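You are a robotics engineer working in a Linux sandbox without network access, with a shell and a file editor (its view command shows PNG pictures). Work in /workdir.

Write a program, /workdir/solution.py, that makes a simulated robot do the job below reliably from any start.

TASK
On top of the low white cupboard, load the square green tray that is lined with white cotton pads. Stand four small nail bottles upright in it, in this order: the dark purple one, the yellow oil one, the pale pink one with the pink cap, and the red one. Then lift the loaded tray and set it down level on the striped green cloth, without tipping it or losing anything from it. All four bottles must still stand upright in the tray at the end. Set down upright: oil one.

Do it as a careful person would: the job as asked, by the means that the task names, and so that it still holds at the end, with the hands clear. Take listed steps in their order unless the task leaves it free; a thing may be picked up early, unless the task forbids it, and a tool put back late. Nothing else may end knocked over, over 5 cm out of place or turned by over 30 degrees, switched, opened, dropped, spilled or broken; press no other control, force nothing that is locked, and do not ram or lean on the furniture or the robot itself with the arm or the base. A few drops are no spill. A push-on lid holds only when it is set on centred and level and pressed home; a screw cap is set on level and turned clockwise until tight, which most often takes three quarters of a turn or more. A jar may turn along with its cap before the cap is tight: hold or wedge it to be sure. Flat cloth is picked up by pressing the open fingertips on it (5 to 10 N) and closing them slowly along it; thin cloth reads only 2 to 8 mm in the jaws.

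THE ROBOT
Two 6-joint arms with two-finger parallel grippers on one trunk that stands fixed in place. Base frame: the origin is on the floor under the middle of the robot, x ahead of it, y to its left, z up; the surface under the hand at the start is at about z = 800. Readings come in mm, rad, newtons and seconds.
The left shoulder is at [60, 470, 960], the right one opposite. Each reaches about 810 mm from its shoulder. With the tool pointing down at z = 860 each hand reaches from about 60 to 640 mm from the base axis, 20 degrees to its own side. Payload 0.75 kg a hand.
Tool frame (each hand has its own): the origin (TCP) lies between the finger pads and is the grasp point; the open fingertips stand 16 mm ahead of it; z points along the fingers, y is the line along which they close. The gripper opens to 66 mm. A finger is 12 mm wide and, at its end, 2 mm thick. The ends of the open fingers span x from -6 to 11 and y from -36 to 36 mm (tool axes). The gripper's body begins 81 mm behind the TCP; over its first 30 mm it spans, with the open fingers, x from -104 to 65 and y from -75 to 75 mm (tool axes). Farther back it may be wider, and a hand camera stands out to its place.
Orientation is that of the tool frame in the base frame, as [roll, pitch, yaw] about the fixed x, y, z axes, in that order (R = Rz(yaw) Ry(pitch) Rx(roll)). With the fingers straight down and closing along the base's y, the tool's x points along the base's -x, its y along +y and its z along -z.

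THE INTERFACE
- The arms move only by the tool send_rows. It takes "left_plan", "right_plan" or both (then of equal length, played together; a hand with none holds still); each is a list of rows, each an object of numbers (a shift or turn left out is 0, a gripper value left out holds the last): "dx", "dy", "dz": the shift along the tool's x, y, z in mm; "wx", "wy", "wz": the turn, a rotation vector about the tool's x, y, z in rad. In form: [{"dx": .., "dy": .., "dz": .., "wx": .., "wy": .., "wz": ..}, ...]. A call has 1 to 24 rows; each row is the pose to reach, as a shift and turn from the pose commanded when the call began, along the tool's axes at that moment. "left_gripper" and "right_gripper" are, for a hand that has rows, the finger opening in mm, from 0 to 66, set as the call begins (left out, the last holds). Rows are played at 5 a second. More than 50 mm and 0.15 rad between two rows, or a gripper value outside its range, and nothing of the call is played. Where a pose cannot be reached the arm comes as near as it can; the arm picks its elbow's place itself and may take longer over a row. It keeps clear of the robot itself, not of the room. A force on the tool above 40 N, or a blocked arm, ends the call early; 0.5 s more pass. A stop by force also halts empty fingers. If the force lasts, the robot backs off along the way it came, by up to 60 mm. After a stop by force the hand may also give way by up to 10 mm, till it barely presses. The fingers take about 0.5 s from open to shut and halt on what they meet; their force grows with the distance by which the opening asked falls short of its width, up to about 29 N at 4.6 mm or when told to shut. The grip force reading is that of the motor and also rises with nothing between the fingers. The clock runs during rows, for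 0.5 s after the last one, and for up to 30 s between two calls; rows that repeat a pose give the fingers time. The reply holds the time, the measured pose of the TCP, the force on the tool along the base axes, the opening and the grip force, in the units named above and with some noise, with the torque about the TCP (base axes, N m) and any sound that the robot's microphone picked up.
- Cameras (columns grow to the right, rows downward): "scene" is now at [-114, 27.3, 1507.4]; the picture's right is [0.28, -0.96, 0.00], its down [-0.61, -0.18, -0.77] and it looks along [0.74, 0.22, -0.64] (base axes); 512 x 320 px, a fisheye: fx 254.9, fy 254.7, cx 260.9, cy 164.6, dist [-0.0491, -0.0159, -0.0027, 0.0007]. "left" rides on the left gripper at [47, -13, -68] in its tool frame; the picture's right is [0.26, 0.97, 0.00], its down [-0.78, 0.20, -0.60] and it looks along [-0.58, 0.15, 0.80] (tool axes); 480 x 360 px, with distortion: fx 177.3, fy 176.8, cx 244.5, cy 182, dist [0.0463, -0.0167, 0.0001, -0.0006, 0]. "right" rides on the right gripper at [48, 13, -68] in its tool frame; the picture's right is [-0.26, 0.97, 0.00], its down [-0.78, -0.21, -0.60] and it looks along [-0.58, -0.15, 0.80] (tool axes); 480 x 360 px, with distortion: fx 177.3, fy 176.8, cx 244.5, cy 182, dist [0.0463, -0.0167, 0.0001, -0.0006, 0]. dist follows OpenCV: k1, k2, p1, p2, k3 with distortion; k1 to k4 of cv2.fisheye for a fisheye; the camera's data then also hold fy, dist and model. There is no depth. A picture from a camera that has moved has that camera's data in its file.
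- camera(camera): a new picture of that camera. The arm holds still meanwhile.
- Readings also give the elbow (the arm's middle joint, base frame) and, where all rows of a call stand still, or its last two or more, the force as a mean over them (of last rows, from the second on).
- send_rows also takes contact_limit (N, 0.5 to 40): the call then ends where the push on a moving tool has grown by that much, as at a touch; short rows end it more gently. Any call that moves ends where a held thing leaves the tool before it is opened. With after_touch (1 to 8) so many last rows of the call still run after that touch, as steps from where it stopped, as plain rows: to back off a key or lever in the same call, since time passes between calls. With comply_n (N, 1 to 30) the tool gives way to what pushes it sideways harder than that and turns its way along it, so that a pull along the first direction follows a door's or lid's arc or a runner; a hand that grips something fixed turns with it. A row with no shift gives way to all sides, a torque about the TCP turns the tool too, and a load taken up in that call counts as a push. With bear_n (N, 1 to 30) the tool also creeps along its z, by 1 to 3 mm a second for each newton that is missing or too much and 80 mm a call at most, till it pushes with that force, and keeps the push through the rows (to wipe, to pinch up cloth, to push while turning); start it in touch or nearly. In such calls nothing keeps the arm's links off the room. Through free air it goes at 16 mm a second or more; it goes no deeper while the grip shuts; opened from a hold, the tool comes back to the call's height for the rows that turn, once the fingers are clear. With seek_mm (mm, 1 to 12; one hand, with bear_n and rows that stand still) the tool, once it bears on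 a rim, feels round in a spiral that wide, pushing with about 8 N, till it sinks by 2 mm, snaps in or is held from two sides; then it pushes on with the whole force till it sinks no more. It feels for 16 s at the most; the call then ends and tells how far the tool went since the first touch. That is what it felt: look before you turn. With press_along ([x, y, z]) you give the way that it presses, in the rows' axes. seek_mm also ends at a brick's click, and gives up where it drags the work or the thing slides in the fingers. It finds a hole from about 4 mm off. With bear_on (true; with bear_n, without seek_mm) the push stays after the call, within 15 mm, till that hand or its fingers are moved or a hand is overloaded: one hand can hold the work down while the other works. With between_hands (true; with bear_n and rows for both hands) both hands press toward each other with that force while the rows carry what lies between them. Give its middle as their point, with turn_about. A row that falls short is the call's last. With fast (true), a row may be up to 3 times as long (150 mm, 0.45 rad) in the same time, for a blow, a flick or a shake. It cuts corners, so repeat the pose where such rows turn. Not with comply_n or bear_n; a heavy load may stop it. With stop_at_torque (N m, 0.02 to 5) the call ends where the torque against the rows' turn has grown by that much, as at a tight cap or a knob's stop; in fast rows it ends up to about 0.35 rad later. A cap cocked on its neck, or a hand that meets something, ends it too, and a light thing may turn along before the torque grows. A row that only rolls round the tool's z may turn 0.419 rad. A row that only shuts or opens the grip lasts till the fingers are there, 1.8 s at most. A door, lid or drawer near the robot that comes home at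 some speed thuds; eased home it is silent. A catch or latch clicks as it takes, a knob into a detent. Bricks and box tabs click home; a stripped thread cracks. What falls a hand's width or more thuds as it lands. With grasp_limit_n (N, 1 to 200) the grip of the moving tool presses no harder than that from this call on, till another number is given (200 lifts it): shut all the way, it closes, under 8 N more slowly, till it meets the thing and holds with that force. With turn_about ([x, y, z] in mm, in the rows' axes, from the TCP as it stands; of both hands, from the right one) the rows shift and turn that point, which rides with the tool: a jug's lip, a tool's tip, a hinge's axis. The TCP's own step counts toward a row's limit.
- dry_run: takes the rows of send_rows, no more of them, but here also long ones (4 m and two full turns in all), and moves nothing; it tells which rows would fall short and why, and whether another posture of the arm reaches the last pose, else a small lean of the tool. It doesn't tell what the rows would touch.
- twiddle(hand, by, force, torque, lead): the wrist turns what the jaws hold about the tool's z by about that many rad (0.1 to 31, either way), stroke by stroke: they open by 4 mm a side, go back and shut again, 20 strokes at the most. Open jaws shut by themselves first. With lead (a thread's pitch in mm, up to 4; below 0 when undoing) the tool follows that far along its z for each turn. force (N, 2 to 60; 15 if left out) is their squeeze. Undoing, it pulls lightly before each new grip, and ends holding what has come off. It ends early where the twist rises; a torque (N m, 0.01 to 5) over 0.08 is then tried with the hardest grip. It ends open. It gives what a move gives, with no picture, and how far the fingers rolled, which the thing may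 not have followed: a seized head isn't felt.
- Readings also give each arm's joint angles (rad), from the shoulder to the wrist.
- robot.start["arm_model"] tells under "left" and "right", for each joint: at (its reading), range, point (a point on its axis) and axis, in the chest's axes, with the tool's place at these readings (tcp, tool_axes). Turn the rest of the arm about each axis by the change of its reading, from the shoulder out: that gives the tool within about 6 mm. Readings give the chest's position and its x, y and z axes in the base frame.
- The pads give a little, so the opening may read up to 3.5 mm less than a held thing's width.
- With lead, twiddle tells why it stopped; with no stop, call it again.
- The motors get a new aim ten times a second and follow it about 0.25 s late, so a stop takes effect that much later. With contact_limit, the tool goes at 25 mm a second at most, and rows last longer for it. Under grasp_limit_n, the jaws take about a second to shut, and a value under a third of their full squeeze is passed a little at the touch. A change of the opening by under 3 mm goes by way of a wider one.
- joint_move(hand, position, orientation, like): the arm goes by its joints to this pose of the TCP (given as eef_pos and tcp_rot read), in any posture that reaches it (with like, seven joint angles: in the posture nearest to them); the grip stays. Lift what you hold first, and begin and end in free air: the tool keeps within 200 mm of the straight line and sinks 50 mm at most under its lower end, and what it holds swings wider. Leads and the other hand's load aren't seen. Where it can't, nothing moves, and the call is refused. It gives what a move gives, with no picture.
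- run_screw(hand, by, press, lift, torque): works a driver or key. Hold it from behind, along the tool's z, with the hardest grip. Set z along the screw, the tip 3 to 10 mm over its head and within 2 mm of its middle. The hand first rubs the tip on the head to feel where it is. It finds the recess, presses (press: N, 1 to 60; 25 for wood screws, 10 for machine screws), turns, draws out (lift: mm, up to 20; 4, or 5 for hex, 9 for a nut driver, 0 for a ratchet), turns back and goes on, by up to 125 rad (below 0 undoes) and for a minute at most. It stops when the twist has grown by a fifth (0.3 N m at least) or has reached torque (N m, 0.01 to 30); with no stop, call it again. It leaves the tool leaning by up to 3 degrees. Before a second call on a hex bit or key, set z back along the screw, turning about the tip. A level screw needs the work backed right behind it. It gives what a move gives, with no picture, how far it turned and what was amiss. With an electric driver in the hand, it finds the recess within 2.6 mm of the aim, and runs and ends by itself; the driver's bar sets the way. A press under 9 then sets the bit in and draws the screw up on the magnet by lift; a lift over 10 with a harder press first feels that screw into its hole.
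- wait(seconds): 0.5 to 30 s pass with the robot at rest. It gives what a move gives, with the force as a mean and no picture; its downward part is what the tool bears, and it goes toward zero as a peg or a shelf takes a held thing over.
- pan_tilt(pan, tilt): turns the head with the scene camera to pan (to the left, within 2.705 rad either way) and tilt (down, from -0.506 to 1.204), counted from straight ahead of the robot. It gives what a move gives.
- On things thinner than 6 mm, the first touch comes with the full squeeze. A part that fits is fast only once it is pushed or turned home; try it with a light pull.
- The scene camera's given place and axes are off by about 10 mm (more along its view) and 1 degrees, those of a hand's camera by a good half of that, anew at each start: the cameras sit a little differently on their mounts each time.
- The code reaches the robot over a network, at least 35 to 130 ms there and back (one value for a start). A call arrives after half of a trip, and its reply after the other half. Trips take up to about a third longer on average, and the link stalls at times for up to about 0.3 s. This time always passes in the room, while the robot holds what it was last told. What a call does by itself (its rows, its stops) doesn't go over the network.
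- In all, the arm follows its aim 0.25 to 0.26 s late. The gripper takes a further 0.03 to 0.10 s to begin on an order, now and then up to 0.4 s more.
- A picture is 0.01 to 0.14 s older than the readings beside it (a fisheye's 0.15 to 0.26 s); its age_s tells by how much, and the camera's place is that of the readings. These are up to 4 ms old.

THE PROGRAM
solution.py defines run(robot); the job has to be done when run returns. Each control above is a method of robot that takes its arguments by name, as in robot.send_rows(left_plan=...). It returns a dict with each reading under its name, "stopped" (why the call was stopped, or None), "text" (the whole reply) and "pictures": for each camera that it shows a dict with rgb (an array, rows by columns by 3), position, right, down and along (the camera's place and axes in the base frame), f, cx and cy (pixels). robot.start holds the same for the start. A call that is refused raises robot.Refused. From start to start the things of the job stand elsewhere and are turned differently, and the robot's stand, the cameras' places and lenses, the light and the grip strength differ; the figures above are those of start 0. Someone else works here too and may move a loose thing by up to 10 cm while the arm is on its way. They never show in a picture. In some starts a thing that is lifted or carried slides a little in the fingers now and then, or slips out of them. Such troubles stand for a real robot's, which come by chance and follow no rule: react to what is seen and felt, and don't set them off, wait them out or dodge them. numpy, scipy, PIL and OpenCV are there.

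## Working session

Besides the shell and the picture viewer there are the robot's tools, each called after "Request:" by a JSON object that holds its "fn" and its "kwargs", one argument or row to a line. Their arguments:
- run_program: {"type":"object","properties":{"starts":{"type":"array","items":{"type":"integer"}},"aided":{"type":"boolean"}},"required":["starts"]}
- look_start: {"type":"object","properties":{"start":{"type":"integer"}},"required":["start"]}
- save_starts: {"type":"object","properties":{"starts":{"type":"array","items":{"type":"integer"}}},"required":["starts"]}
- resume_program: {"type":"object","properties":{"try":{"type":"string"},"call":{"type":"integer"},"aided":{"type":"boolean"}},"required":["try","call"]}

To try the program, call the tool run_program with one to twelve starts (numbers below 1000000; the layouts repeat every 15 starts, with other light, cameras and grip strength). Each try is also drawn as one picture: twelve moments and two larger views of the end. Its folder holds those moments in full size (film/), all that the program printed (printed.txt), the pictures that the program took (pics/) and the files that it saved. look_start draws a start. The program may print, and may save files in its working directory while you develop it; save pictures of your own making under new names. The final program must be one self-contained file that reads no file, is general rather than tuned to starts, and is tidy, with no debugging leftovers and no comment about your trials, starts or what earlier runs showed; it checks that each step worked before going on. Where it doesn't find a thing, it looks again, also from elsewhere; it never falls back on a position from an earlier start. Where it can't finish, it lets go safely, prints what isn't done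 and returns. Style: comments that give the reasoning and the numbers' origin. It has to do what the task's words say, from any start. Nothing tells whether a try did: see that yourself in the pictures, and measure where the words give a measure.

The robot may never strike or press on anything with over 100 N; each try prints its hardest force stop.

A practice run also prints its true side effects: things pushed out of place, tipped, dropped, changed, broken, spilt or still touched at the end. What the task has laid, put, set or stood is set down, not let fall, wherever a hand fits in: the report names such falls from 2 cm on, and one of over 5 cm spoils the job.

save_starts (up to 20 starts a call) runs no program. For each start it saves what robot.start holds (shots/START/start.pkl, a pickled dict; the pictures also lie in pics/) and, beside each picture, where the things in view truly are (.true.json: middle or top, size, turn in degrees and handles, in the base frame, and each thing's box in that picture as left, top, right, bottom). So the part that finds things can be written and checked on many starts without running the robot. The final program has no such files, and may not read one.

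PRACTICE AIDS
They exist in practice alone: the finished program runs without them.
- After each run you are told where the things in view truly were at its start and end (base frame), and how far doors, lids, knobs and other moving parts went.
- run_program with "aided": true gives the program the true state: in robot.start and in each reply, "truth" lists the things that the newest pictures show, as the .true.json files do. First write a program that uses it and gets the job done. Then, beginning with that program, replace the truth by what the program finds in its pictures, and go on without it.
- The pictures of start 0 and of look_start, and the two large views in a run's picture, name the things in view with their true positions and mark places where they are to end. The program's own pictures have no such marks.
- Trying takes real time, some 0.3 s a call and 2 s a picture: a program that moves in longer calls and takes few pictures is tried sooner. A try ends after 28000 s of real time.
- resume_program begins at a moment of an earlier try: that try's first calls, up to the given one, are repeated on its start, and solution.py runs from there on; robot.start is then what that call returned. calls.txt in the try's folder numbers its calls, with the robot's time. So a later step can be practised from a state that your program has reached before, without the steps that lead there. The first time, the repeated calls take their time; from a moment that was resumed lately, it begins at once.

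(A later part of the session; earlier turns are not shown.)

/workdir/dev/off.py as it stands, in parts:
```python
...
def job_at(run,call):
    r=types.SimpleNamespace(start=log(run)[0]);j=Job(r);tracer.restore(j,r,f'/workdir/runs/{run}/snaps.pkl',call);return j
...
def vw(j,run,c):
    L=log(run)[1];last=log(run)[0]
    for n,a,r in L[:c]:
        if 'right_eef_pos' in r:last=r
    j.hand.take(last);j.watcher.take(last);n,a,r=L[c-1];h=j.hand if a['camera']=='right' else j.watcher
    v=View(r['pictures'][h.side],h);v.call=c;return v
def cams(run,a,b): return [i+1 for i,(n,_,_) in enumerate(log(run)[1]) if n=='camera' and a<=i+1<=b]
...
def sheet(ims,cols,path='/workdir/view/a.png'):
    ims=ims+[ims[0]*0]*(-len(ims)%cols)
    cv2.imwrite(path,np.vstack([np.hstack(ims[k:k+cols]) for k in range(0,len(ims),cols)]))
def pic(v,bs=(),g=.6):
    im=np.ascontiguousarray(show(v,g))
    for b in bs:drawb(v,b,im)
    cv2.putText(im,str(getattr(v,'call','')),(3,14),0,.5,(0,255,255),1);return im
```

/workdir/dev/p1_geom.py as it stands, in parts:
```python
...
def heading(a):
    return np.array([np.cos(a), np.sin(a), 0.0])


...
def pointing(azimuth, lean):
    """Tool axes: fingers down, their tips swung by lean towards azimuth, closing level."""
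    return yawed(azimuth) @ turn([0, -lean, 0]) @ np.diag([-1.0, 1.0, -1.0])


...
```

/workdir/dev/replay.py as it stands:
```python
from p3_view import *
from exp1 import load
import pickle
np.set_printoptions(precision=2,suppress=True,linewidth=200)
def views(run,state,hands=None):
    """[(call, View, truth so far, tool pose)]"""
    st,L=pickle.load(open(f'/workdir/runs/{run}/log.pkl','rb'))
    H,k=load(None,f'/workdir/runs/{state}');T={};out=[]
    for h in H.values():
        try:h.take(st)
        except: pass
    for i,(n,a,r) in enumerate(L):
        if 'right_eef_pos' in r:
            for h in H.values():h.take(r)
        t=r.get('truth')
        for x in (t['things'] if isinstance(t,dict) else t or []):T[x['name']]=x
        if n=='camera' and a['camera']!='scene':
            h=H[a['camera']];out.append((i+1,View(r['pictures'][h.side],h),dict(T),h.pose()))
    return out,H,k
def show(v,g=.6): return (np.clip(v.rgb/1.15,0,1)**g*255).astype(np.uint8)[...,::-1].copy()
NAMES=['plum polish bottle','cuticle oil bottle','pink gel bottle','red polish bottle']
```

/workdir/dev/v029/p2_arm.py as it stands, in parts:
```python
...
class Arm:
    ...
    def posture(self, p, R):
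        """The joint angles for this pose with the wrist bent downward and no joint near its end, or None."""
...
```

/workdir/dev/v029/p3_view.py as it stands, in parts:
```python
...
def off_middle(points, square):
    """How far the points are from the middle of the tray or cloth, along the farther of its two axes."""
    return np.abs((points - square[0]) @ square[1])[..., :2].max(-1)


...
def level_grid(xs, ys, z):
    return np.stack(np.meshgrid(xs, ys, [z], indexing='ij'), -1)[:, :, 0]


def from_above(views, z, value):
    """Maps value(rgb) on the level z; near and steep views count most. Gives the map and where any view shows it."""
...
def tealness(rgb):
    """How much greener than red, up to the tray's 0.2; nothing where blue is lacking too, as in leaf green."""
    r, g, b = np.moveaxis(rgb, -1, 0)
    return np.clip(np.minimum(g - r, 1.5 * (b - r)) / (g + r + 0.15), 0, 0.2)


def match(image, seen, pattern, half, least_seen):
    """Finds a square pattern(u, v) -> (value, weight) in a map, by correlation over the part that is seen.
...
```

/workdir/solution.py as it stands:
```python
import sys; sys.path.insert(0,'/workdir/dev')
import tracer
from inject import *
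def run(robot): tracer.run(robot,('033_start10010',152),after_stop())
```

```bash
cd /workdir/dev; cut -c1-230 ../runs/035_start10010/trace.txt
```

```text
2 278s free_hand
45 391s survey tray (-6.5,0.3,0.0) cloth (-1.0,3.0,0.0) (-19.7,-18.0,20.9) (-19.0,-16.9,29.0) (-8.2,-22.2,31.2) (-16.6,-20.0,18.5) 0 ['purple', 'oil', 'pink', 'red'] [] true (435.0,-18.0,800.0) tilt 0 yaw -106.0
52 411s take_fallen purple tool (24.0,0.0,14.3) err (-18.0,-20.0,18.9) tilt 86.0 true (482.0,-14.0,796.0) tilt 87 yaw -44.0 w 27.8
65 449s move_fallen purple True (411.3,-233.5,814.9) (-85.4,52.1,-0.3) true (417.0,-236.0,795.0) tilt 93 yaw 67.0
73 471s take_fallen purple tool (52.1,0.0,47.4) err (15.7,-11.5,21.4) tilt 90.2 true (419.0,-234.0,796.0) tilt 93 yaw 63.0 w 17.0
85 499s move_fallen purple True (407.7,-232.8,815.0) (-83.9,54.3,0.3) true (413.0,-235.0,795.0) tilt 94 yaw 65.0
85 right_up MISHAP the purple bottle still lies
85 499s free_hand
92 512s survey tray (-6.3,0.4,0.0) cloth (-1.0,3.0,0.0) (14.0,-9.8,22.9) (-17.4,-19.5,29.0) (-9.5,-21.4,29.4) (-16.9,-20.0,19.6) 0 ['purple', 'oil', 'pink', 'red'] [] true (435.0,-18.0,800.0) tilt 0 yaw -106.0
100 531s take_fallen oil tool (17.5,0.0,-1.5) err (-17.6,-19.0,28.8) tilt 105.0 true (495.0,53.0,798.0) tilt 106 yaw -16.0 w 28.2
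117 583s move_fallen oil True (368.4,-315.0,815.4) (43.9,-89.8,-1.6) true (373.0,-316.0,795.0) tilt 93 yaw -150.0
128 610s take_fallen oil tool (52.7,-0.0,45.6) err (-16.6,24.2,23.3) tilt 91.1 true (374.0,-315.0,795.0) tilt 93 yaw -149.0 w 17.0
141 637s move_fallen oil True (371.6,-319.4,816.2) (47.1,-88.2,-1.9) true (377.0,-320.0,795.0) tilt 93 yaw -147.0
141 right_up MISHAP the oil bottle still lies
141 637s free_hand
157 670s survey tray (-6.2,0.6,0.0) cloth (-1.0,3.0,0.0) (14.2,-9.4,23.6) (-17.8,20.4,25.3) (-9.2,-21.4,28.1) (-17.3,-19.6,20.2) 0 ['purple', 'oil', 'pink', 'red'] [] true (435.0,-18.0,800.0) tilt 0 yaw -106.0
164 692s take_fallen pink tool (17.2,0.0,0.3) err (-8.7,-21.6,28.1) tilt 93.5 true (392.0,7.0,794.0) tilt 88 yaw -178.0 w 28.8
190 768s move_fallen pink True (493.8,-315.4,809.7) (-18.5,-97.2,14.6) true (498.0,-316.0,795.0) tilt 93 yaw -10.0
200 795s take_fallen pink tool (45.8,0.0,51.6) err (-0.3,25.3,14.6) tilt 81.7 true (498.0,-316.0,795.0) tilt 93 yaw -10.0 w 17.3
206 817s in_hand pink tool (48.0,0.0,52.4) err (-3.4,7.0,-3.4) tilt 0.3 true (538.0,-8.0,854.0) tilt 12 yaw 171.0 w 17.3
213 830s move_fallen pink True (527.7,-8.8,820.3) (-0.4,-0.1,100.0) true (534.0,-11.0,800.0) tilt 0 yaw 172.0
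213 830s free_hand
228 860s survey tray (-6.7,0.6,0.0) cloth (-1.0,3.0,0.0) (14.2,-8.8,23.9) (-17.3,20.8,23.2) (-4.4,1.9,-0.6) (-17.5,-19.5,20.8) 0 ['purple', 'oil', 'red'] [] true (436.0,-18.0,800.0) tilt 0 yaw -106.0
234 880s take_fallen red tool (58.2,0.0,-17.5) err (-16.8,-19.6,20.6) tilt 83.0 true (428.0,38.0,796.0) tilt 82 yaw -42.0 w 16.6
249 928s move_fallen red True (490.1,-244.5,814.7) (-35.1,-93.6,-2.9) true (496.0,-246.0,795.0) tilt 94 yaw 175.0
257 950s take_fallen red tool (52.4,0.0,45.6) err (0.8,23.0,22.8) tilt 91.7 true (495.0,-245.0,795.0) tilt 94 yaw 171.0 w 16.6
271 982s move_fallen red True (484.5,-245.2,814.1) (-34.2,-94.0,-1.8) true (490.0,-246.0,795.0) tilt 94 yaw 175.0
271 right_up MISHAP the red bottle still lies
271 982s free_hand
299 1051s survey tray (-6.5,0.8,0.0) cloth (-1.0,3.0,0.0) (14.3,-10.9,20.7) (-17.6,20.4,24.6) (-5.0,1.6,-0.2) (0.9,22.5,24.5) 0 ['purple', 'oil', 'red'] [] true (436.0,-20.0,800.0) tilt 0 yaw -106.0
309 1081s take_fallen purple tool (51.4,0.0,47.1) err (16.4,-12.4,20.4) tilt 89.3 true (414.0,-234.0,796.0) tilt 94 yaw 63.0 w 17.0
322 1111s move_fallen purple True (384.3,-209.8,814.4) (-88.0,47.4,1.3) true (390.0,-212.0,796.0) tilt 93 yaw 68.0
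332 1137s take_fallen purple tool (52.4,0.0,46.2) err (16.7,-10.5,20.8) tilt 89.3 true (391.0,-211.0,796.0) tilt 93 yaw 65.0 w 16.6
344 1163s move_fallen purple True (384.1,-208.8,814.4) (-87.6,48.2,1.0) true (389.0,-211.0,795.0) tilt 94 yaw 71.0
344 right_up MISHAP the purple bottle still lies
344 1163s free_hand
374 1235s survey tray (-6.6,0.5,0.0) cloth (-2.0,6.0,0.0) (15.4,-10.1,18.6) (-17.2,20.7,23.4) (-5.1,1.1,-0.2) (1.0,22.5,24.9) 0 ['purple', 'oil', 'red'] [] true (436.0,-20.0,800.0) tilt 0 yaw -106.0
384 1261s take_fallen oil tool (51.8,-0.0,43.9) err (-17.5,23.3,24.0) tilt 92.2 true (377.0,-319.0,795.0) tilt 93 yaw -144.0 w 17.3
399 1293s move_fallen oil True (370.6,-320.7,816.3) (44.9,-89.4,-1.6) true (375.0,-321.0,796.0) tilt 93 yaw -149.0
408 1317s take_fallen oil tool (51.5,-0.0,45.4) err (-16.4,24.2,22.8) tilt 91.0 true (376.0,-321.0,796.0) tilt 93 yaw -148.0 w 17.0
423 1348s move_fallen oil True (371.1,-319.3,816.1) (46.9,-88.3,-1.1) true (376.0,-320.0,795.0) tilt 93 yaw -146.0
423 right_up MISHAP the oil bottle still lies
423 1348s free_hand
454 1422s survey tray (-6.6,0.4,0.0) cloth (-25.0,294.0,0.0) (15.3,-10.1,19.7) (-17.4,20.4,22.8) (-5.1,1.2,-0.2) (0.9,22.4,24.9) 0 ['purple', 'oil', 'red'] [] true (436.0,-20.0,800.0) tilt 0 yaw -106.0
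466 1452s take_fallen red tool (44.3,0.0,51.6) err (-1.2,23.1,23.9) tilt 93.7 true (490.0,-246.0,796.0) tilt 94 yaw 169.0 w 17.0
472 1476s in_hand red tool (49.1,0.0,52.7) err (-5.9,-0.4,-2.3) tilt 0.5 true (397.0,95.0,846.0) tilt 3 yaw -102.0 w 17.0
481 1492s move_fallen red True (390.8,98.6,820.2) (3.2,5.1,99.8) true (397.0,98.0,800.0) tilt 0 yaw -101.0
481 1492s free_hand
514 1569s survey tray (-6.2,0.9,5.0) cloth (-1.0,6.0,0.0) (15.4,-10.6,19.5) (-18.3,19.9,24.9) (-5.6,0.9,-0.2) (-8.7,0.3,-1.6) 0 ['purple', 'oil'] [] true (436.0,-20.0,800.0) tilt 0 yaw -106.0
523 1594s take_fallen oil tool (46.9,0.0,52.1) err (-17.7,22.4,25.6) tilt 94.0 true (376.0,-319.0,796.0) tilt 93 yaw -143.0 w 17.0
529 1616s in_hand oil tool (50.1,-0.0,53.0) err (-9.2,1.8,-2.3) tilt 1.4 true (516.0,68.0,899.0) tilt 2 yaw -78.0 w 17.0
537 1633s move_fallen oil True (513.3,72.1,820.1) (-0.8,0.2,100.0) true (520.0,71.0,800.0) tilt 0 yaw -78.0
537 1633s free_hand
550 1659s survey tray (-6.7,0.5,0.0) cloth (-4.0,3.0,0.0) (15.0,-10.9,20.7) (-4.3,1.9,-0.7) (-5.8,1.3,-0.3) (-7.7,1.6,-2.4) 0 ['purple'] [] true (436.0,-20.0,800.0) tilt 0 yaw -106.0
561 1689s take_fallen purple tool (52.2,0.0,48.3) err (16.3,-11.3,20.4) tilt 89.3 true (391.0,-210.0,796.0) tilt 93 yaw 68.0 w 17.0
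574 1718s move_fallen purple True (409.0,-231.9,815.1) (-83.7,54.7,1.8) true (415.0,-233.0,796.0) tilt 93 yaw 63.0
581 1739s take_fallen purple tool (52.2,0.0,49.8) err (15.5,-12.5,21.1) tilt 89.1 true (416.0,-232.0,796.0) tilt 92 yaw 60.0 w 17.0
593 1766s move_fallen purple True (408.7,-233.9,814.9) (-83.1,55.6,1.2) true (414.0,-235.0,795.0) tilt 93 yaw 63.0
593 right_up MISHAP the purple bottle still lies
593 1766s free_hand
606 1794s survey tray (-6.6,0.5,0.0) cloth (-1.0,3.0,0.0) (14.8,-11.7,20.0) (-3.8,2.3,-0.6) (-5.9,1.5,-0.2) (-7.1,2.3,-2.4) 0 ['purple'] [] true (436.0,-20.0,800.0) tilt 0 yaw -106.0
616 1822s take_fallen purple tool (51.8,0.0,48.5) err (16.3,-12.3,19.8) tilt 88.8 true (416.0,-234.0,796.0) tilt 93 yaw 60.0 w 17.0
630 1852s move_fallen purple True (407.7,-233.7,814.7) (-82.6,56.4,1.3) true (413.0,-235.0,795.0) tilt 94 yaw 63.0
639 1876s take_fallen purple tool (52.1,0.0,47.5) err (15.2,-12.9,20.8) tilt 89.3 true (415.0,-234.0,796.0) tilt 94 yaw 62.0 w 16.6
651 1904s move_fallen purple True (409.0,-232.2,815.3) (-84.3,53.9,-0.1) true (414.0,-234.0,795.0) tilt 93 yaw 64.0
651 right_up MISHAP the purple bottle still lies
651 1904s free_hand
RESULT ['the purple bottle is not stood in the tray', 'the oil bottle is not stood in the tray', 'the pink bottle is not stood in the tray', 'the red bottle is not stood in the tray', 'the loaded tray is not set down on the cloth'
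```

```bash
cd /workdir/dev; cat > an49.py <<'X'
from off import *
run='035_start10010';j=job_at(run,423);hand=j.hand;sh=hand.chain.shoulder
for lean in(42,48,54):
  for r in(480,560,620,700):
    out=[]
    for sw in(0,25,50,75):
        R=pointing(.9+np.radians(sw),np.radians(lean));p=np.r_[sh[:2],j.table+60]+r*heading(.9)-R@PAD
        qs=[hand.posture(p+z*UP,R) for z in(0,90)];out.append(' '.join('  -  ' if q is None else '%3d/%3d'%tuple(np.degrees(q[3:5])) for q in qs))
    print(lean,r,' | '.join(out))
cs=cams(run,424,454);V=[vw(j,run,c) for c in cs[3:9]]
for n in range(1,5):
    image, seen = from_above(V[:n], j.table + 3, lambda rgb: np.minimum(tealness(rgb), 0.05) * 4)
    seen *= off_middle(level_grid(MAP_X, MAP_Y, j.table), j.tray) > TRAY_HALF + 6
    print(n,match(image, seen, cloth_pattern, CLOTH_HALF + 15, 0.4))
    if n==1:m=cv2.resize(np.dstack([image*1200*seen,image*1200*seen,60*(1-seen)]).astype(np.uint8),(480,360))
sheet([pic(v) for v in V[:3]]+[m],4)
X
python3 an49.py
```

```text
42 480   -     0/ 18 |  69/ 23  43/ 32 |  57/ 46  47/ 55 |  46/ 67  43/ 76
42 560   -     0/ 24 |  53/ 26  36/ 36 |  50/ 50  43/ 59 |  43/ 74  42/ 84
42 620   0/ 17   0/ 31 |  41/ 31  31/ 42 |  44/ 56  39/ 65 |   -     -  
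42 700   0/ 32   0/ 46 |  28/ 45  23/ 59 |   -     -   |   -     -  
48 480   -     -   |  91/ 25  60/ 30 |  66/ 48  56/ 55 |  52/ 69  49/ 78
48 560   -     0/ 14 |  74/ 25  50/ 32 |  60/ 50  52/ 57 |  49/ 75  48/ 84
48 620   -     0/ 20 |  59/ 27  42/ 36 |  54/ 54  48/ 62 |   -     -  
48 700   0/ 21   0/ 33 |  40/ 37  31/ 47 |   -     -   |   -     -  
54 480   -     -   |   -    78/ 29 |  75/ 51  65/ 56 |  57/ 72  54/ 80
54 560   -     -   |  94/ 27  68/ 29 |  69/ 52  61/ 57 |  55/ 77  54/ 84
54 620   -     -   |  79/ 27  58/ 31 |  63/ 54  56/ 60 |   -     -  
54 700   -     0/ 22 |  55/ 31  42/ 39 |   -     -   |   -     -  
1 (np.float32(0.51102763), array([402.,  42.,   0.]), np.float64(0.0))
2 (np.float32(0.493039), array([ 426., -246.,    0.]), np.float64(0.0))
3 (np.float32(0.5343053), array([ 423., -249.,    0.]), np.float64(0.0))
4 (np.float32(0.5750726), array([ 423., -249.,    0.]), np.float64(0.0))
```

View /workdir/view/a.png

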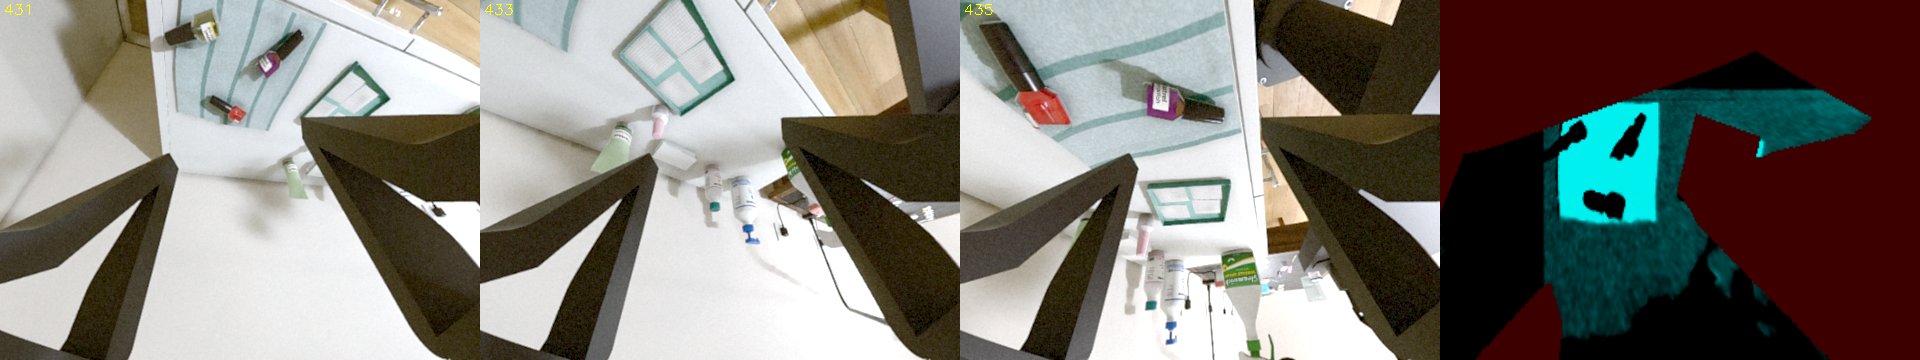

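```bash
cd /workdir && cp dev/final_029.py solution.py && ls -la . dev | head -120
```

```text
.:
total 148
drwxr-xr-x  8 agent agent  4096 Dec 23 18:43 .
drwxr-xr-x 22 root  root   4096 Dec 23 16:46 ..
-rw-r--r--  1 agent agent   551 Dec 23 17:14 cams.py
-rw-r--r--  1 agent agent   530 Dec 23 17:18 crop.py
drwxr-xr-x  5 agent agent  4096 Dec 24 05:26 dev
-rw-r--r--  1 agent agent   702 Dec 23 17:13 mont.py
drwxr-xr-x  2 agent agent  4096 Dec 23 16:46 pics
drwxr-xr-x 70 agent agent  4096 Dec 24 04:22 runs
drwxr-xr-x 17 agent agent  4096 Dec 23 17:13 shots
-rw-r--r--  1 agent agent 91582 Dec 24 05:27 solution.py
drwxr-xr-x  3 agent agent  4096 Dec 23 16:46 start0
-rw-r--r--  1 agent agent   655 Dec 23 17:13 summ.py
drwxr-xr-x  2 agent agent  4096 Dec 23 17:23 view

dev:
total 529492
drwxr-xr-x 5 agent agent      4096 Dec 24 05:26 .
drwxr-xr-x 8 agent agent      4096 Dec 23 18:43 ..
drwxr-xr-x 2 agent agent      4096 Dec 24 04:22 __pycache__
-rw-r--r-- 1 agent agent   1320767 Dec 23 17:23 an1.pkl
-rw-r--r-- 1 agent agent      1453 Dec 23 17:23 an1.py
-rw-r--r-- 1 agent agent       770 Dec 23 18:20 an10.py
-rw-r--r-- 1 agent agent      1735 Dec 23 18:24 an11.py
-rw-r--r-- 1 agent agent       907 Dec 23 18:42 an12.py
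-rw-r--r-- 1 agent agent       514 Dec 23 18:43 an13.py
-rw-r--r-- 1 agent agent       767 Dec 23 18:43 an14.py
-rw-r--r-- 1 agent agent      1245 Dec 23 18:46 an15.py
-rw-r--r-- 1 agent agent       675 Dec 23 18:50 an16.py
-rw-r--r-- 1 agent agent       807 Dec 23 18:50 an17.py
-rw-r--r-- 1 agent agent      1814 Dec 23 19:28 an18.py
-rw-r--r-- 1 agent agent       655 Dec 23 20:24 an19.py
-rw-r--r-- 1 agent agent      1465 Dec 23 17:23 an2.py
-rw-r--r-- 1 agent agent      1195 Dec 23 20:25 an20.py
-rw-r--r-- 1 agent agent       958 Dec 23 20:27 an21.py
-rw-r--r-- 1 agent agent       468 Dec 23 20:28 an22.py
-rw-r--r-- 1 agent agent      1073 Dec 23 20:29 an23.py
-rw-r--r-- 1 agent agent      1318 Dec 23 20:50 an24.py
-rw-r--r-- 1 agent agent       823 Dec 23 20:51 an25.py
-rw-r--r-- 1 agent agent       483 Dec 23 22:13 an26.py
-rw-r--r-- 1 agent agent      1039 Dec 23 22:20 an27.py
-rw-r--r-- 1 agent agent      1259 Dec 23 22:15 an28.py
-rw-r--r-- 1 agent agent      1083 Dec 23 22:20 an29.py
-rw-r--r-- 1 agent agent      3509 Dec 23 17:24 an3.py
-rw-r--r-- 1 agent agent      1825 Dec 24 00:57 an30.py
-rw-r--r-- 1 agent agent      2342 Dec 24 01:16 an31.py
-rw-r--r-- 1 agent agent       994 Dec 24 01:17 an32.py
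-rw-r--r-- 1 agent agent      1108 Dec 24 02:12 an33.py
-rw-r--r-- 1 agent agent      1590 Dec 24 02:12 an34.py
-rw-r--r-- 1 agent agent       357 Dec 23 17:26 an4.py
-rw-r--r-- 1 agent agent       129 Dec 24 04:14 an40.py
-rw-r--r-- 1 agent agent       750 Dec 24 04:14 an41.py
-rw-r--r-- 1 agent agent       219 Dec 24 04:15 an42.py
-rw-r--r-- 1 agent agent       600 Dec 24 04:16 an43.py
-rw-r--r-- 1 agent agent       564 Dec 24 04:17 an44.py
-rw-r--r-- 1 agent agent       772 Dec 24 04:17 an45.py
-rw-r--r-- 1 agent agent       993 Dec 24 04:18 an46.py
-rw-r--r-- 1 agent agent       919 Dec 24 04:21 an47.py
-rw-r--r-- 1 agent agent       651 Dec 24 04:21 an48.py
-rw-r--r-- 1 agent agent       936 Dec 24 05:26 an49.py
-rw-r--r-- 1 agent agent      1635 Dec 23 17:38 an5.py
-rw-r--r-- 1 agent agent      1044 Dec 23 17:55 an6.py
-rw-r--r-- 1 agent agent      1128 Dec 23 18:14 an7.py
-rw-r--r-- 1 agent agent       944 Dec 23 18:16 an8.py
-rw-r--r-- 1 agent agent       891 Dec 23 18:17 an9.py
-rw-r--r-- 1 agent agent      2587 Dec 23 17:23 base.py
-rw-r--r-- 1 agent agent       386 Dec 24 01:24 build.py
-rw-r--r-- 1 agent agent       711 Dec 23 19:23 calls.py
-rw-r--r-- 1 agent agent      6983 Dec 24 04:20 ed1.py
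-rw-r--r-- 1 agent agent     10059 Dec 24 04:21 ed2.py
-rw-r--r-- 1 agent agent       264 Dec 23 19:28 edit.py
-rw-r--r-- 1 agent agent      1747 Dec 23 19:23 events.py
-rw-r--r-- 1 agent agent      3886 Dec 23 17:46 exp1.py
-rw-r--r-- 1 agent agent      1304 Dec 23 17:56 exp2.py
-rw-r--r-- 1 agent agent       521 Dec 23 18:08 exp3.py
-rw-r--r-- 1 agent agent     91582 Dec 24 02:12 final.py
-rw-r--r-- 1 agent agent     91582 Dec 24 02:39 final_029.py
-rwxr-xr-x 1 agent agent       116 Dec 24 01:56 full.sh
-rw-r--r-- 1 agent agent      1651 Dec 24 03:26 inject.py
-rw-r--r-- 1 agent agent      1083 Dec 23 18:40 lags.py
-rwxr-xr-x 1 agent agent       202 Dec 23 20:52 mk.sh
-rw-r--r-- 1 agent agent      1105 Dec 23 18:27 mkviews.py
-rw-r--r-- 1 agent agent      1910 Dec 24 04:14 off.py
drwxr-xr-x 2 agent agent      4096 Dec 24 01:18 old
-rw-r--r-- 1 agent agent      9593 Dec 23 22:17 old_p4.txt
-rw-r--r-- 1 agent agent      3294 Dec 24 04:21 p1_geom.py
-rw-r--r-- 1 agent agent     10651 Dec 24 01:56 p2_arm.py
-rw-r--r-- 1 agent agent     21437 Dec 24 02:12 p3_view.py
-rw-r--r-- 1 agent agent     12202 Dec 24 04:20 p4_find.py
-rw-r--r-- 1 agent agent     12873 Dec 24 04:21 p5_plan.py
-rw-r--r-- 1 agent agent     35571 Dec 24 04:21 p6_job.py
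-rw-r--r-- 1 agent agent       817 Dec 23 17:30 plot.py
-rw-r--r-- 1 agent agent      1443 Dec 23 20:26 reg_cap.py
-rw-r--r-- 1 agent agent       925 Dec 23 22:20 reg_seek.py
-rw-r--r-- 1 agent agent       949 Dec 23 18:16 replay.py
-rw-r--r-- 1 agent agent       635 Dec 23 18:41 showrun.py
-rw-r--r-- 1 agent agent       641 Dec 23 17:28 spy.py
-rw-r--r-- 1 agent agent         0 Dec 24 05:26 trace.txt
-rw-r--r-- 1 agent agent      4567 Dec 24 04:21 tracer.py
drwxr-xr-x 2 agent agent      4096 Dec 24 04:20 v029
-rw-r--r-- 1 agent agent 540245980 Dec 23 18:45 views.pkl
-rw-r--r-- 1 agent agent      4543 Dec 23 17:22 vis.py
```

```bash
cd /workdir/dev && wc -l p*.py final_029.py && cat build.py mk.sh full.sh 2>/dev/null; cat ../mk.sh ../full.sh 2>/dev/null
```

```text
    98 p1_geom.py
   208 p2_arm.py
   397 p3_view.py
   212 p4_find.py
   227 p5_plan.py
   714 p6_job.py
    11 plot.py
  1779 final_029.py
  3646 total
import re
parts=[open(f'/workdir/dev/{n}.py').read() for n in('p1_geom','p2_arm','p3_view','p4_find','p5_plan','p6_job')]
s='\n\n\n'.join(p.split('#--\n',1)[-1].strip('\n') for p in parts)+'\n'
open('/workdir/solution.py','w').write(s);open('/workdir/dev/final.py','w').write(s)
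L=s.split('\n');print(len(L),'lines; longest',max(map(len,L)),[i+1 for i,l in enumerate(L) if len(l)>130])
#!/bin/bash
# mk.sh run call 'todo expr'
cat > /workdir/solution.py <<X
import sys; sys.path.insert(0,'/workdir/dev')
import tracer
from inject import *
def run(robot): tracer.run(robot,('$1',$2),$3)
X
#!/bin/bash
printf "import sys; sys.path.insert(0,'/workdir/dev')\nfrom tracer import run\n" > /workdir/solution.py
```

```bash
cd /workdir/dev && cat p1_geom.py p2_arm.py
```

```text
"""Stands four nail bottles in the green tray, then carries the tray onto the striped cloth.

The right hand does the work, since it reaches the bottles, the tray and the cloth. The left hand is a second eye.

1. The arms' readings are degrees off, so both hands' cameras and joints are first calibrated on the fingertips and the tray.
2. Each bottle is taken by its cap, with the hand's camera guiding the fingers, is carried low and is stood in the tray.
3. The tray is pinched by one wall, lifted a little and set down on the cloth.

Each step is checked by sight or by the grip. Where one fails, the hand puts down what it holds, all things are sought anew,
a fallen bottle is stood up, and the job goes on from there.

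Lengths are in mm and angles in rad. A pose is a place p and a rotation matrix R, in the base frame unless said otherwise.
"""
from contextlib import suppress
from itertools import islice, permutations, product

import cv2
import numpy as np
from scipy.ndimage import gaussian_filter1d, map_coordinates
from scipy.optimize import least_squares
from scipy.spatial.transform import Rotation


# ---------------------------------------------------------------- Geometry

UP = np.array([0.0, 0.0, 1.0])


def unit(v):
    v = np.asarray(v, float)
    return v / (np.linalg.norm(v, axis=-1, keepdims=True) + 1e-12)


def apart(a, b):
    """The distance of two points as seen from above."""
    return float(np.linalg.norm(np.subtract(a[:2], b[:2])))


def turn(w):
    """The rotation matrix of a rotation vector."""
    return cv2.Rodrigues(np.asarray(w, float).reshape(3))[0]


def turn_of(R):
    """The rotation vector of a rotation matrix."""
    return Rotation.from_matrix(R).as_rotvec()


def yawed(a):
    return turn(a * UP)


def wrap(a, period=2 * np.pi):
    return (a + period / 2) % period - period / 2


def heading(a):
    return np.array([np.cos(a), np.sin(a), 0.0])


def bearing(v):
    return float(np.arctan2(v[1], v[0]))


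def pointing(azimuth, lean):
    """Tool axes: fingers down, their tips swung by lean towards azimuth, closing level."""
    return yawed(azimuth) @ turn([0, -lean, 0]) @ np.diag([-1.0, 1.0, -1.0])


def facing(p, target, roll=0.0):
    """Tool axes with which the fingers point from p at target."""
    d = target - p
    return pointing(bearing(d), np.arctan2(np.hypot(d[0], d[1]), -d[2])) @ yawed(roll)


def levelling(a, b):
    """The least turn that takes the direction a to b."""
    w = np.cross(a, b)
    return turn(unit(w) * np.arctan2(np.linalg.norm(w), a @ b))


def eased(length, step):
    """Fractions of a way that start and end gently, at most step apart."""
    n = int(np.ceil(length / step * np.pi / 2 + 1e-6))
    return (1 - np.cos(np.pi * np.arange(1, n + 1) / n)) / 2


def robust_fit(misses, x, spread, scale):
    """Least squares on misses(x), with x held near 0 by spread. Cauchy's loss lets go of misses well over scale."""
    for _ in range(8):
        r = misses(x)
        J = np.stack([(misses(x + 1e-3 * d) - r) / 1e-3 for d in np.diag(spread)], 1)
        w = 1 / (1 + (r / scale) ** 2)
        step = np.linalg.solve(J.T @ (J * w[:, None]) + np.eye(len(x)), -J.T @ (w * r) - x / spread)
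        x = x + step * spread
        if np.abs(J @ step).max() < 0.02:
            break
    return x
from p1_geom import *
#--
# ---------------------------------------------------------------- The arms

JOINTS = [0, 1, 3, 4, 5, 6]     # the third of the seven readings is no joint
MOST_ROWS = 24                  # of one call
# A turn of 1 rad counts as so many mm of way: steps of 30 mm then turn by 0.11 rad, under the 0.15 that a row allows.
TURN_AS_WAY = 280

# A soft joint comes to rest short of its aim: by its sag under the arm's weight, and by its friction against the way it went.
# For each joint, in degrees: the sag, its growth per 100 mm of reach, the friction, and its growth. These are the gaps between
# aim and reading of the unloaded arm. They are only a first guess, good to LAG_SPREAD; every free move refines them.
LAG = np.radians([[0, 0, 0.1, 0], [-0.7, -0.25, 1.1, 0.12], [0.05, 0, 0.35, 0],
                  [0, 0, 0.2, 0], [-0.15, 0, 0.2, 0], [0, 0, 0.25, 0]])
LAG_SPREAD = np.radians(np.outer([0.05, 0.3, 0.2, 0.15, 0.15, 0.15], [1, 0.4, 0.8, 0.25]))
LAG_NOISE = np.radians(0.22)    # by how much the gap differs from move to move


class Mishap(Exception):
    """A step didn't work; it may be tried again."""


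class Chain:
    """An arm's kinematics from robot.start['arm_model']."""

    def __init__(self, model, chest, axes):
        self.at = np.array(model['at'])[JOINTS]
        self.range = np.array(model['range'])[JOINTS]
        self.axes = unit(np.array(model['axis'])[JOINTS] @ axes)
        self.points = np.array(model['point'])[JOINTS] @ axes + chest
        self.tcp = np.array(model['tcp']) @ axes + chest
        self.tool = Rotation.from_matrix((np.array(model['tool_axes']) @ axes).T).as_matrix()
        self.shoulder, elbow, wrist = self.points[[1, 2, 4]]
        self.hand_length = np.linalg.norm(self.tcp - wrist)
        self.full_reach = np.linalg.norm(elbow - self.shoulder) + np.linalg.norm(wrist - elbow)

    def frames(self, q):
        """The TCP's place and axes, and each joint's axis and point."""
        R, t = np.eye(3), np.zeros(3)
        axes, points = np.empty((6, 3)), np.empty((6, 3))
        for j in range(6):
            axes[j], points[j] = R @ self.axes[j], R @ self.points[j] + t
            R = R @ turn(self.axes[j] * (q[j] - self.at[j]))
            t = points[j] - R @ self.points[j]
        return R @ self.tcp + t, R @ self.tool, axes, points

    def pose(self, q):
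        return self.frames(q)[:2]

    def jacobian(self, q):
        p, _, axes, points = self.frames(q)
        return np.vstack([np.cross(axes, p - points).T, axes.T])

    def solve(self, p, R, q):
        """Joint angles near q for this pose, or None. Damped least squares; turns are weighed by the hand's 200 mm."""
        q = np.array(q, float)
        for _ in range(60):
            now, axes_now, axes, points = self.frames(q)
            miss = np.r_[p - now, 200 * turn_of(R @ axes_now.T)]
            if miss @ miss < 1e-4:
                return q
            J = np.vstack([np.cross(axes, now - points).T, 200 * axes.T])
            step = J.T @ np.linalg.solve(J @ J.T + 9 * np.eye(6), miss)
            q = np.clip(q + step * min(1.0, 0.3 / (np.abs(step).max() + 1e-12)), *self.range.T)
        return None

    def slack(self, p, R):
        """How much farther out the wrist could go at this pose."""
        return self.full_reach - np.linalg.norm(p - self.hand_length * R[:, 2] - self.shoulder)


class Arm:
    """Moves an arm to true poses: it allows for the joints' offsets, and aims ahead by their sag and friction."""

    def __init__(self, robot, side):
        start = robot.start
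        self.robot, self.side = robot, side
        self.chain = Chain(start['arm_model'][side], np.array(start['chest position']), np.array(start['chest axes']))
        self.offset = np.zeros(6)       # the joints' true angles less their readings
        self.take(start)
        self.aim = self.q.copy()        # the joint angles last commanded; rows count from their pose
        self.lag, self.lag_doubt = LAG.copy(), LAG_SPREAD[:, :, None] ** 2 * np.eye(4)

    def take(self, reply):
        """Takes the readings. The joint angles are solved from the TCP's pose, which is read more finely than they are."""
        s = self.side
        joints = np.array(reply[s + '_joint angles'])[JOINTS]
        R = Rotation.from_euler('xyz', reply[s + '_tcp_rot']).as_matrix()
        q = self.chain.solve(np.array(reply[s + '_eef_pos'], float), R, joints)
        self.q = joints if q is None else q
        self.width, self.squeeze = reply[s + '_grip_width'], reply[s + '_finger_force']

    def pose(self):
        return self.chain.pose(self.q + self.offset)

    def play(self, aims, grip=None):
        """One call, with a row for each set of joint angles."""
        p0, R0 = self.chain.pose(self.aim)
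        rows = []
        for q in aims:
            p, R = self.chain.pose(q)
            row = np.r_[R0.T @ (p - p0), turn_of(R0.T @ R)]
            rows.append(dict(zip(('dx', 'dy', 'dz', 'wx', 'wy', 'wz'), map(float, row))))
        order = {self.side + '_plan': rows}
        if grip is not None:
            order[self.side + '_gripper'] = float(grip)
        try:
            reply = self.robot.send_rows(**order)
        except self.robot.Refused as refusal:
            raise Mishap('a move of the %s arm was refused: %s' % (self.side, refusal))
        self.take(reply)
        self.aim = self.q.copy() if reply['stopped'] else np.array(aims[-1])
        if reply['stopped']:
            raise Mishap('the %s arm was stopped: %s' % (self.side, reply['stopped']))

    def hold(self, rows, grip):
        """Stands still for so many rows while the fingers move."""
        self.play([self.aim] * rows, grip)

    def posture(self, p, R):
        """The joint angles for this pose with the wrist bent downward and no joint near its end, or None."""
        if self.chain.slack(p, R) < 8:
            return None
        azimuth = bearing(p - self.chain.hand_length * R[:, 2] - self.chain.shoulder)
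        q = self.chain.solve(p, R, [azimuth, 0.3, 1.3, 0, 1.3, wrap(azimuth - bearing(np.cross(R[:, 1], UP)))])
        easy = q is not None and np.abs(q[:, None] - self.chain.range).min() > 0.1 and q[4] > 0.2 and abs(q[3]) < 1.7
        return q if easy else None

    def line(self, p, R, step):
        """Poses on the straight way there, at most step apart."""
        p0, R0 = self.pose()
        w = turn_of(R @ R0.T)
        length = max(np.linalg.norm(p - p0), TURN_AS_WAY * np.linalg.norm(w))
        return [(p0 + (p - p0) * t, turn(w * t) @ R0) for t in eased(length, step)]

    def sweep(self, p, R, step):
        """Poses on the way there with the height changing and all joints turning evenly, which twists none past its end."""
        start, end = self.q + self.offset, self.posture(p, R)
        if end is None:
            raise Mishap('the %s arm cannot reach %s' % (self.side, np.round(p)))
        rates = np.array([self.chain.jacobian(start + t * (end - start)) @ (end - start) for t in (0, 0.5, 1)])
        length = max(np.linalg.norm(rates[:, :3], axis=1).max(), TURN_AS_WAY * np.linalg.norm(rates[:, 3:], axis=1).max())
        poses, z = [], self.pose()[0][2]
        for t in eased(length, step):
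            place, axes = self.chain.pose(start + t * (end - start))
            poses.append((np.r_[place[:2], z + t * (p[2] - z)], axes))
        return poses

    def joints(self, poses):
        """The joints' readings along these true poses."""
        q, path = self.q + self.offset, []
        for p, R in poses:
            q = self.chain.solve(p, R, q)
            if q is None:
                raise Mishap('the %s arm cannot reach %s' % (self.side, np.round(p)))
            path.append(q - self.offset)
        return path

    def lag_terms(self, q, way):
        """What the columns of LAG are multiplied by; reach is counted from 500 mm, the middle of the work."""
        wrist = self.chain.frames(q)[3][4]
        out = np.full(6, (apart(wrist, self.chain.shoulder) - 500) / 100)
        return np.stack([np.ones(6), out, way, way * out], 1)

    def lead(self, q, way):
        """How far beyond q to aim when the joints come there turning this way (1, -1 or 0 each)."""
        return (self.lag * self.lag_terms(q, way)).sum(1)

    def learn(self, q, way, lag, joints):
        """A Kalman step on the lag of these joints. A surprise counts for a degree at most, as it may be a touch."""
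        terms = self.lag_terms(q, way)
        for j in joints:
            gain = self.lag_doubt[j] @ terms[j]
            gain /= terms[j] @ gain + LAG_NOISE ** 2
            self.lag[j] += gain * np.clip(lag[j] - self.lag[j] @ terms[j], -0.015, 0.015)
            self.lag_doubt[j] -= np.outer(gain, terms[j] @ self.lag_doubt[j])

    def follow(self, poses, grip=None, free=True, again=None):
        """Goes through the poses. free: nothing is touched or weighs on the hand, so the move tells of the joints' lag.
        Gives by how much each joint fell short; passed as again, most of that is added to the next try."""
        path = self.joints(poses)
        aims, before, first, way = [], self.q, self.q, np.zeros(6)
        for q in path:
            way = np.where(np.abs(q - before) > np.radians(0.03), np.sign(q - before), way)
            if not aims:        # a first row takes up most of the friction, so that all joints start together
                aims.append(before + self.lead(before, 0.85 * way))
            aims.append(q + self.lead(q, way))
            before = q
        if again is not None:
            aims[-1] += 0.8 * again * (again * way > 0)
        # Two rows let the arm, 0.25 s late, arrive. The last one drops the lead against friction, or the arm would creep on.
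        last = aims[-1]
        aims += [last, last, path[-1] + self.lead(path[-1], 0 * way)]
        for k in range(0, len(aims), MOST_ROWS):
            self.play(aims[k:k + MOST_ROWS], None if k else grip)
        if free:
            self.learn(self.q, way, last - self.q, np.flatnonzero((self.q - first) * way > np.radians(0.15)))
        short = last - self.q - self.lead(self.q, way)
        return short * (short * way > 0)

    def move(self, p, R=None, step=30.0, within=None, grip=None, free=True):
        """Goes straight to p, R, at most step mm a row. With within, it corrects itself till it is that near."""
        R = self.pose()[1] if R is None else R
        short = self.follow(self.line(p, R, step), grip, free)
        for _ in range(3):
            if within is None or np.linalg.norm(self.pose()[0] - p) < within:
                break
            short = self.follow(self.line(p, R, step), None, free, short)
```

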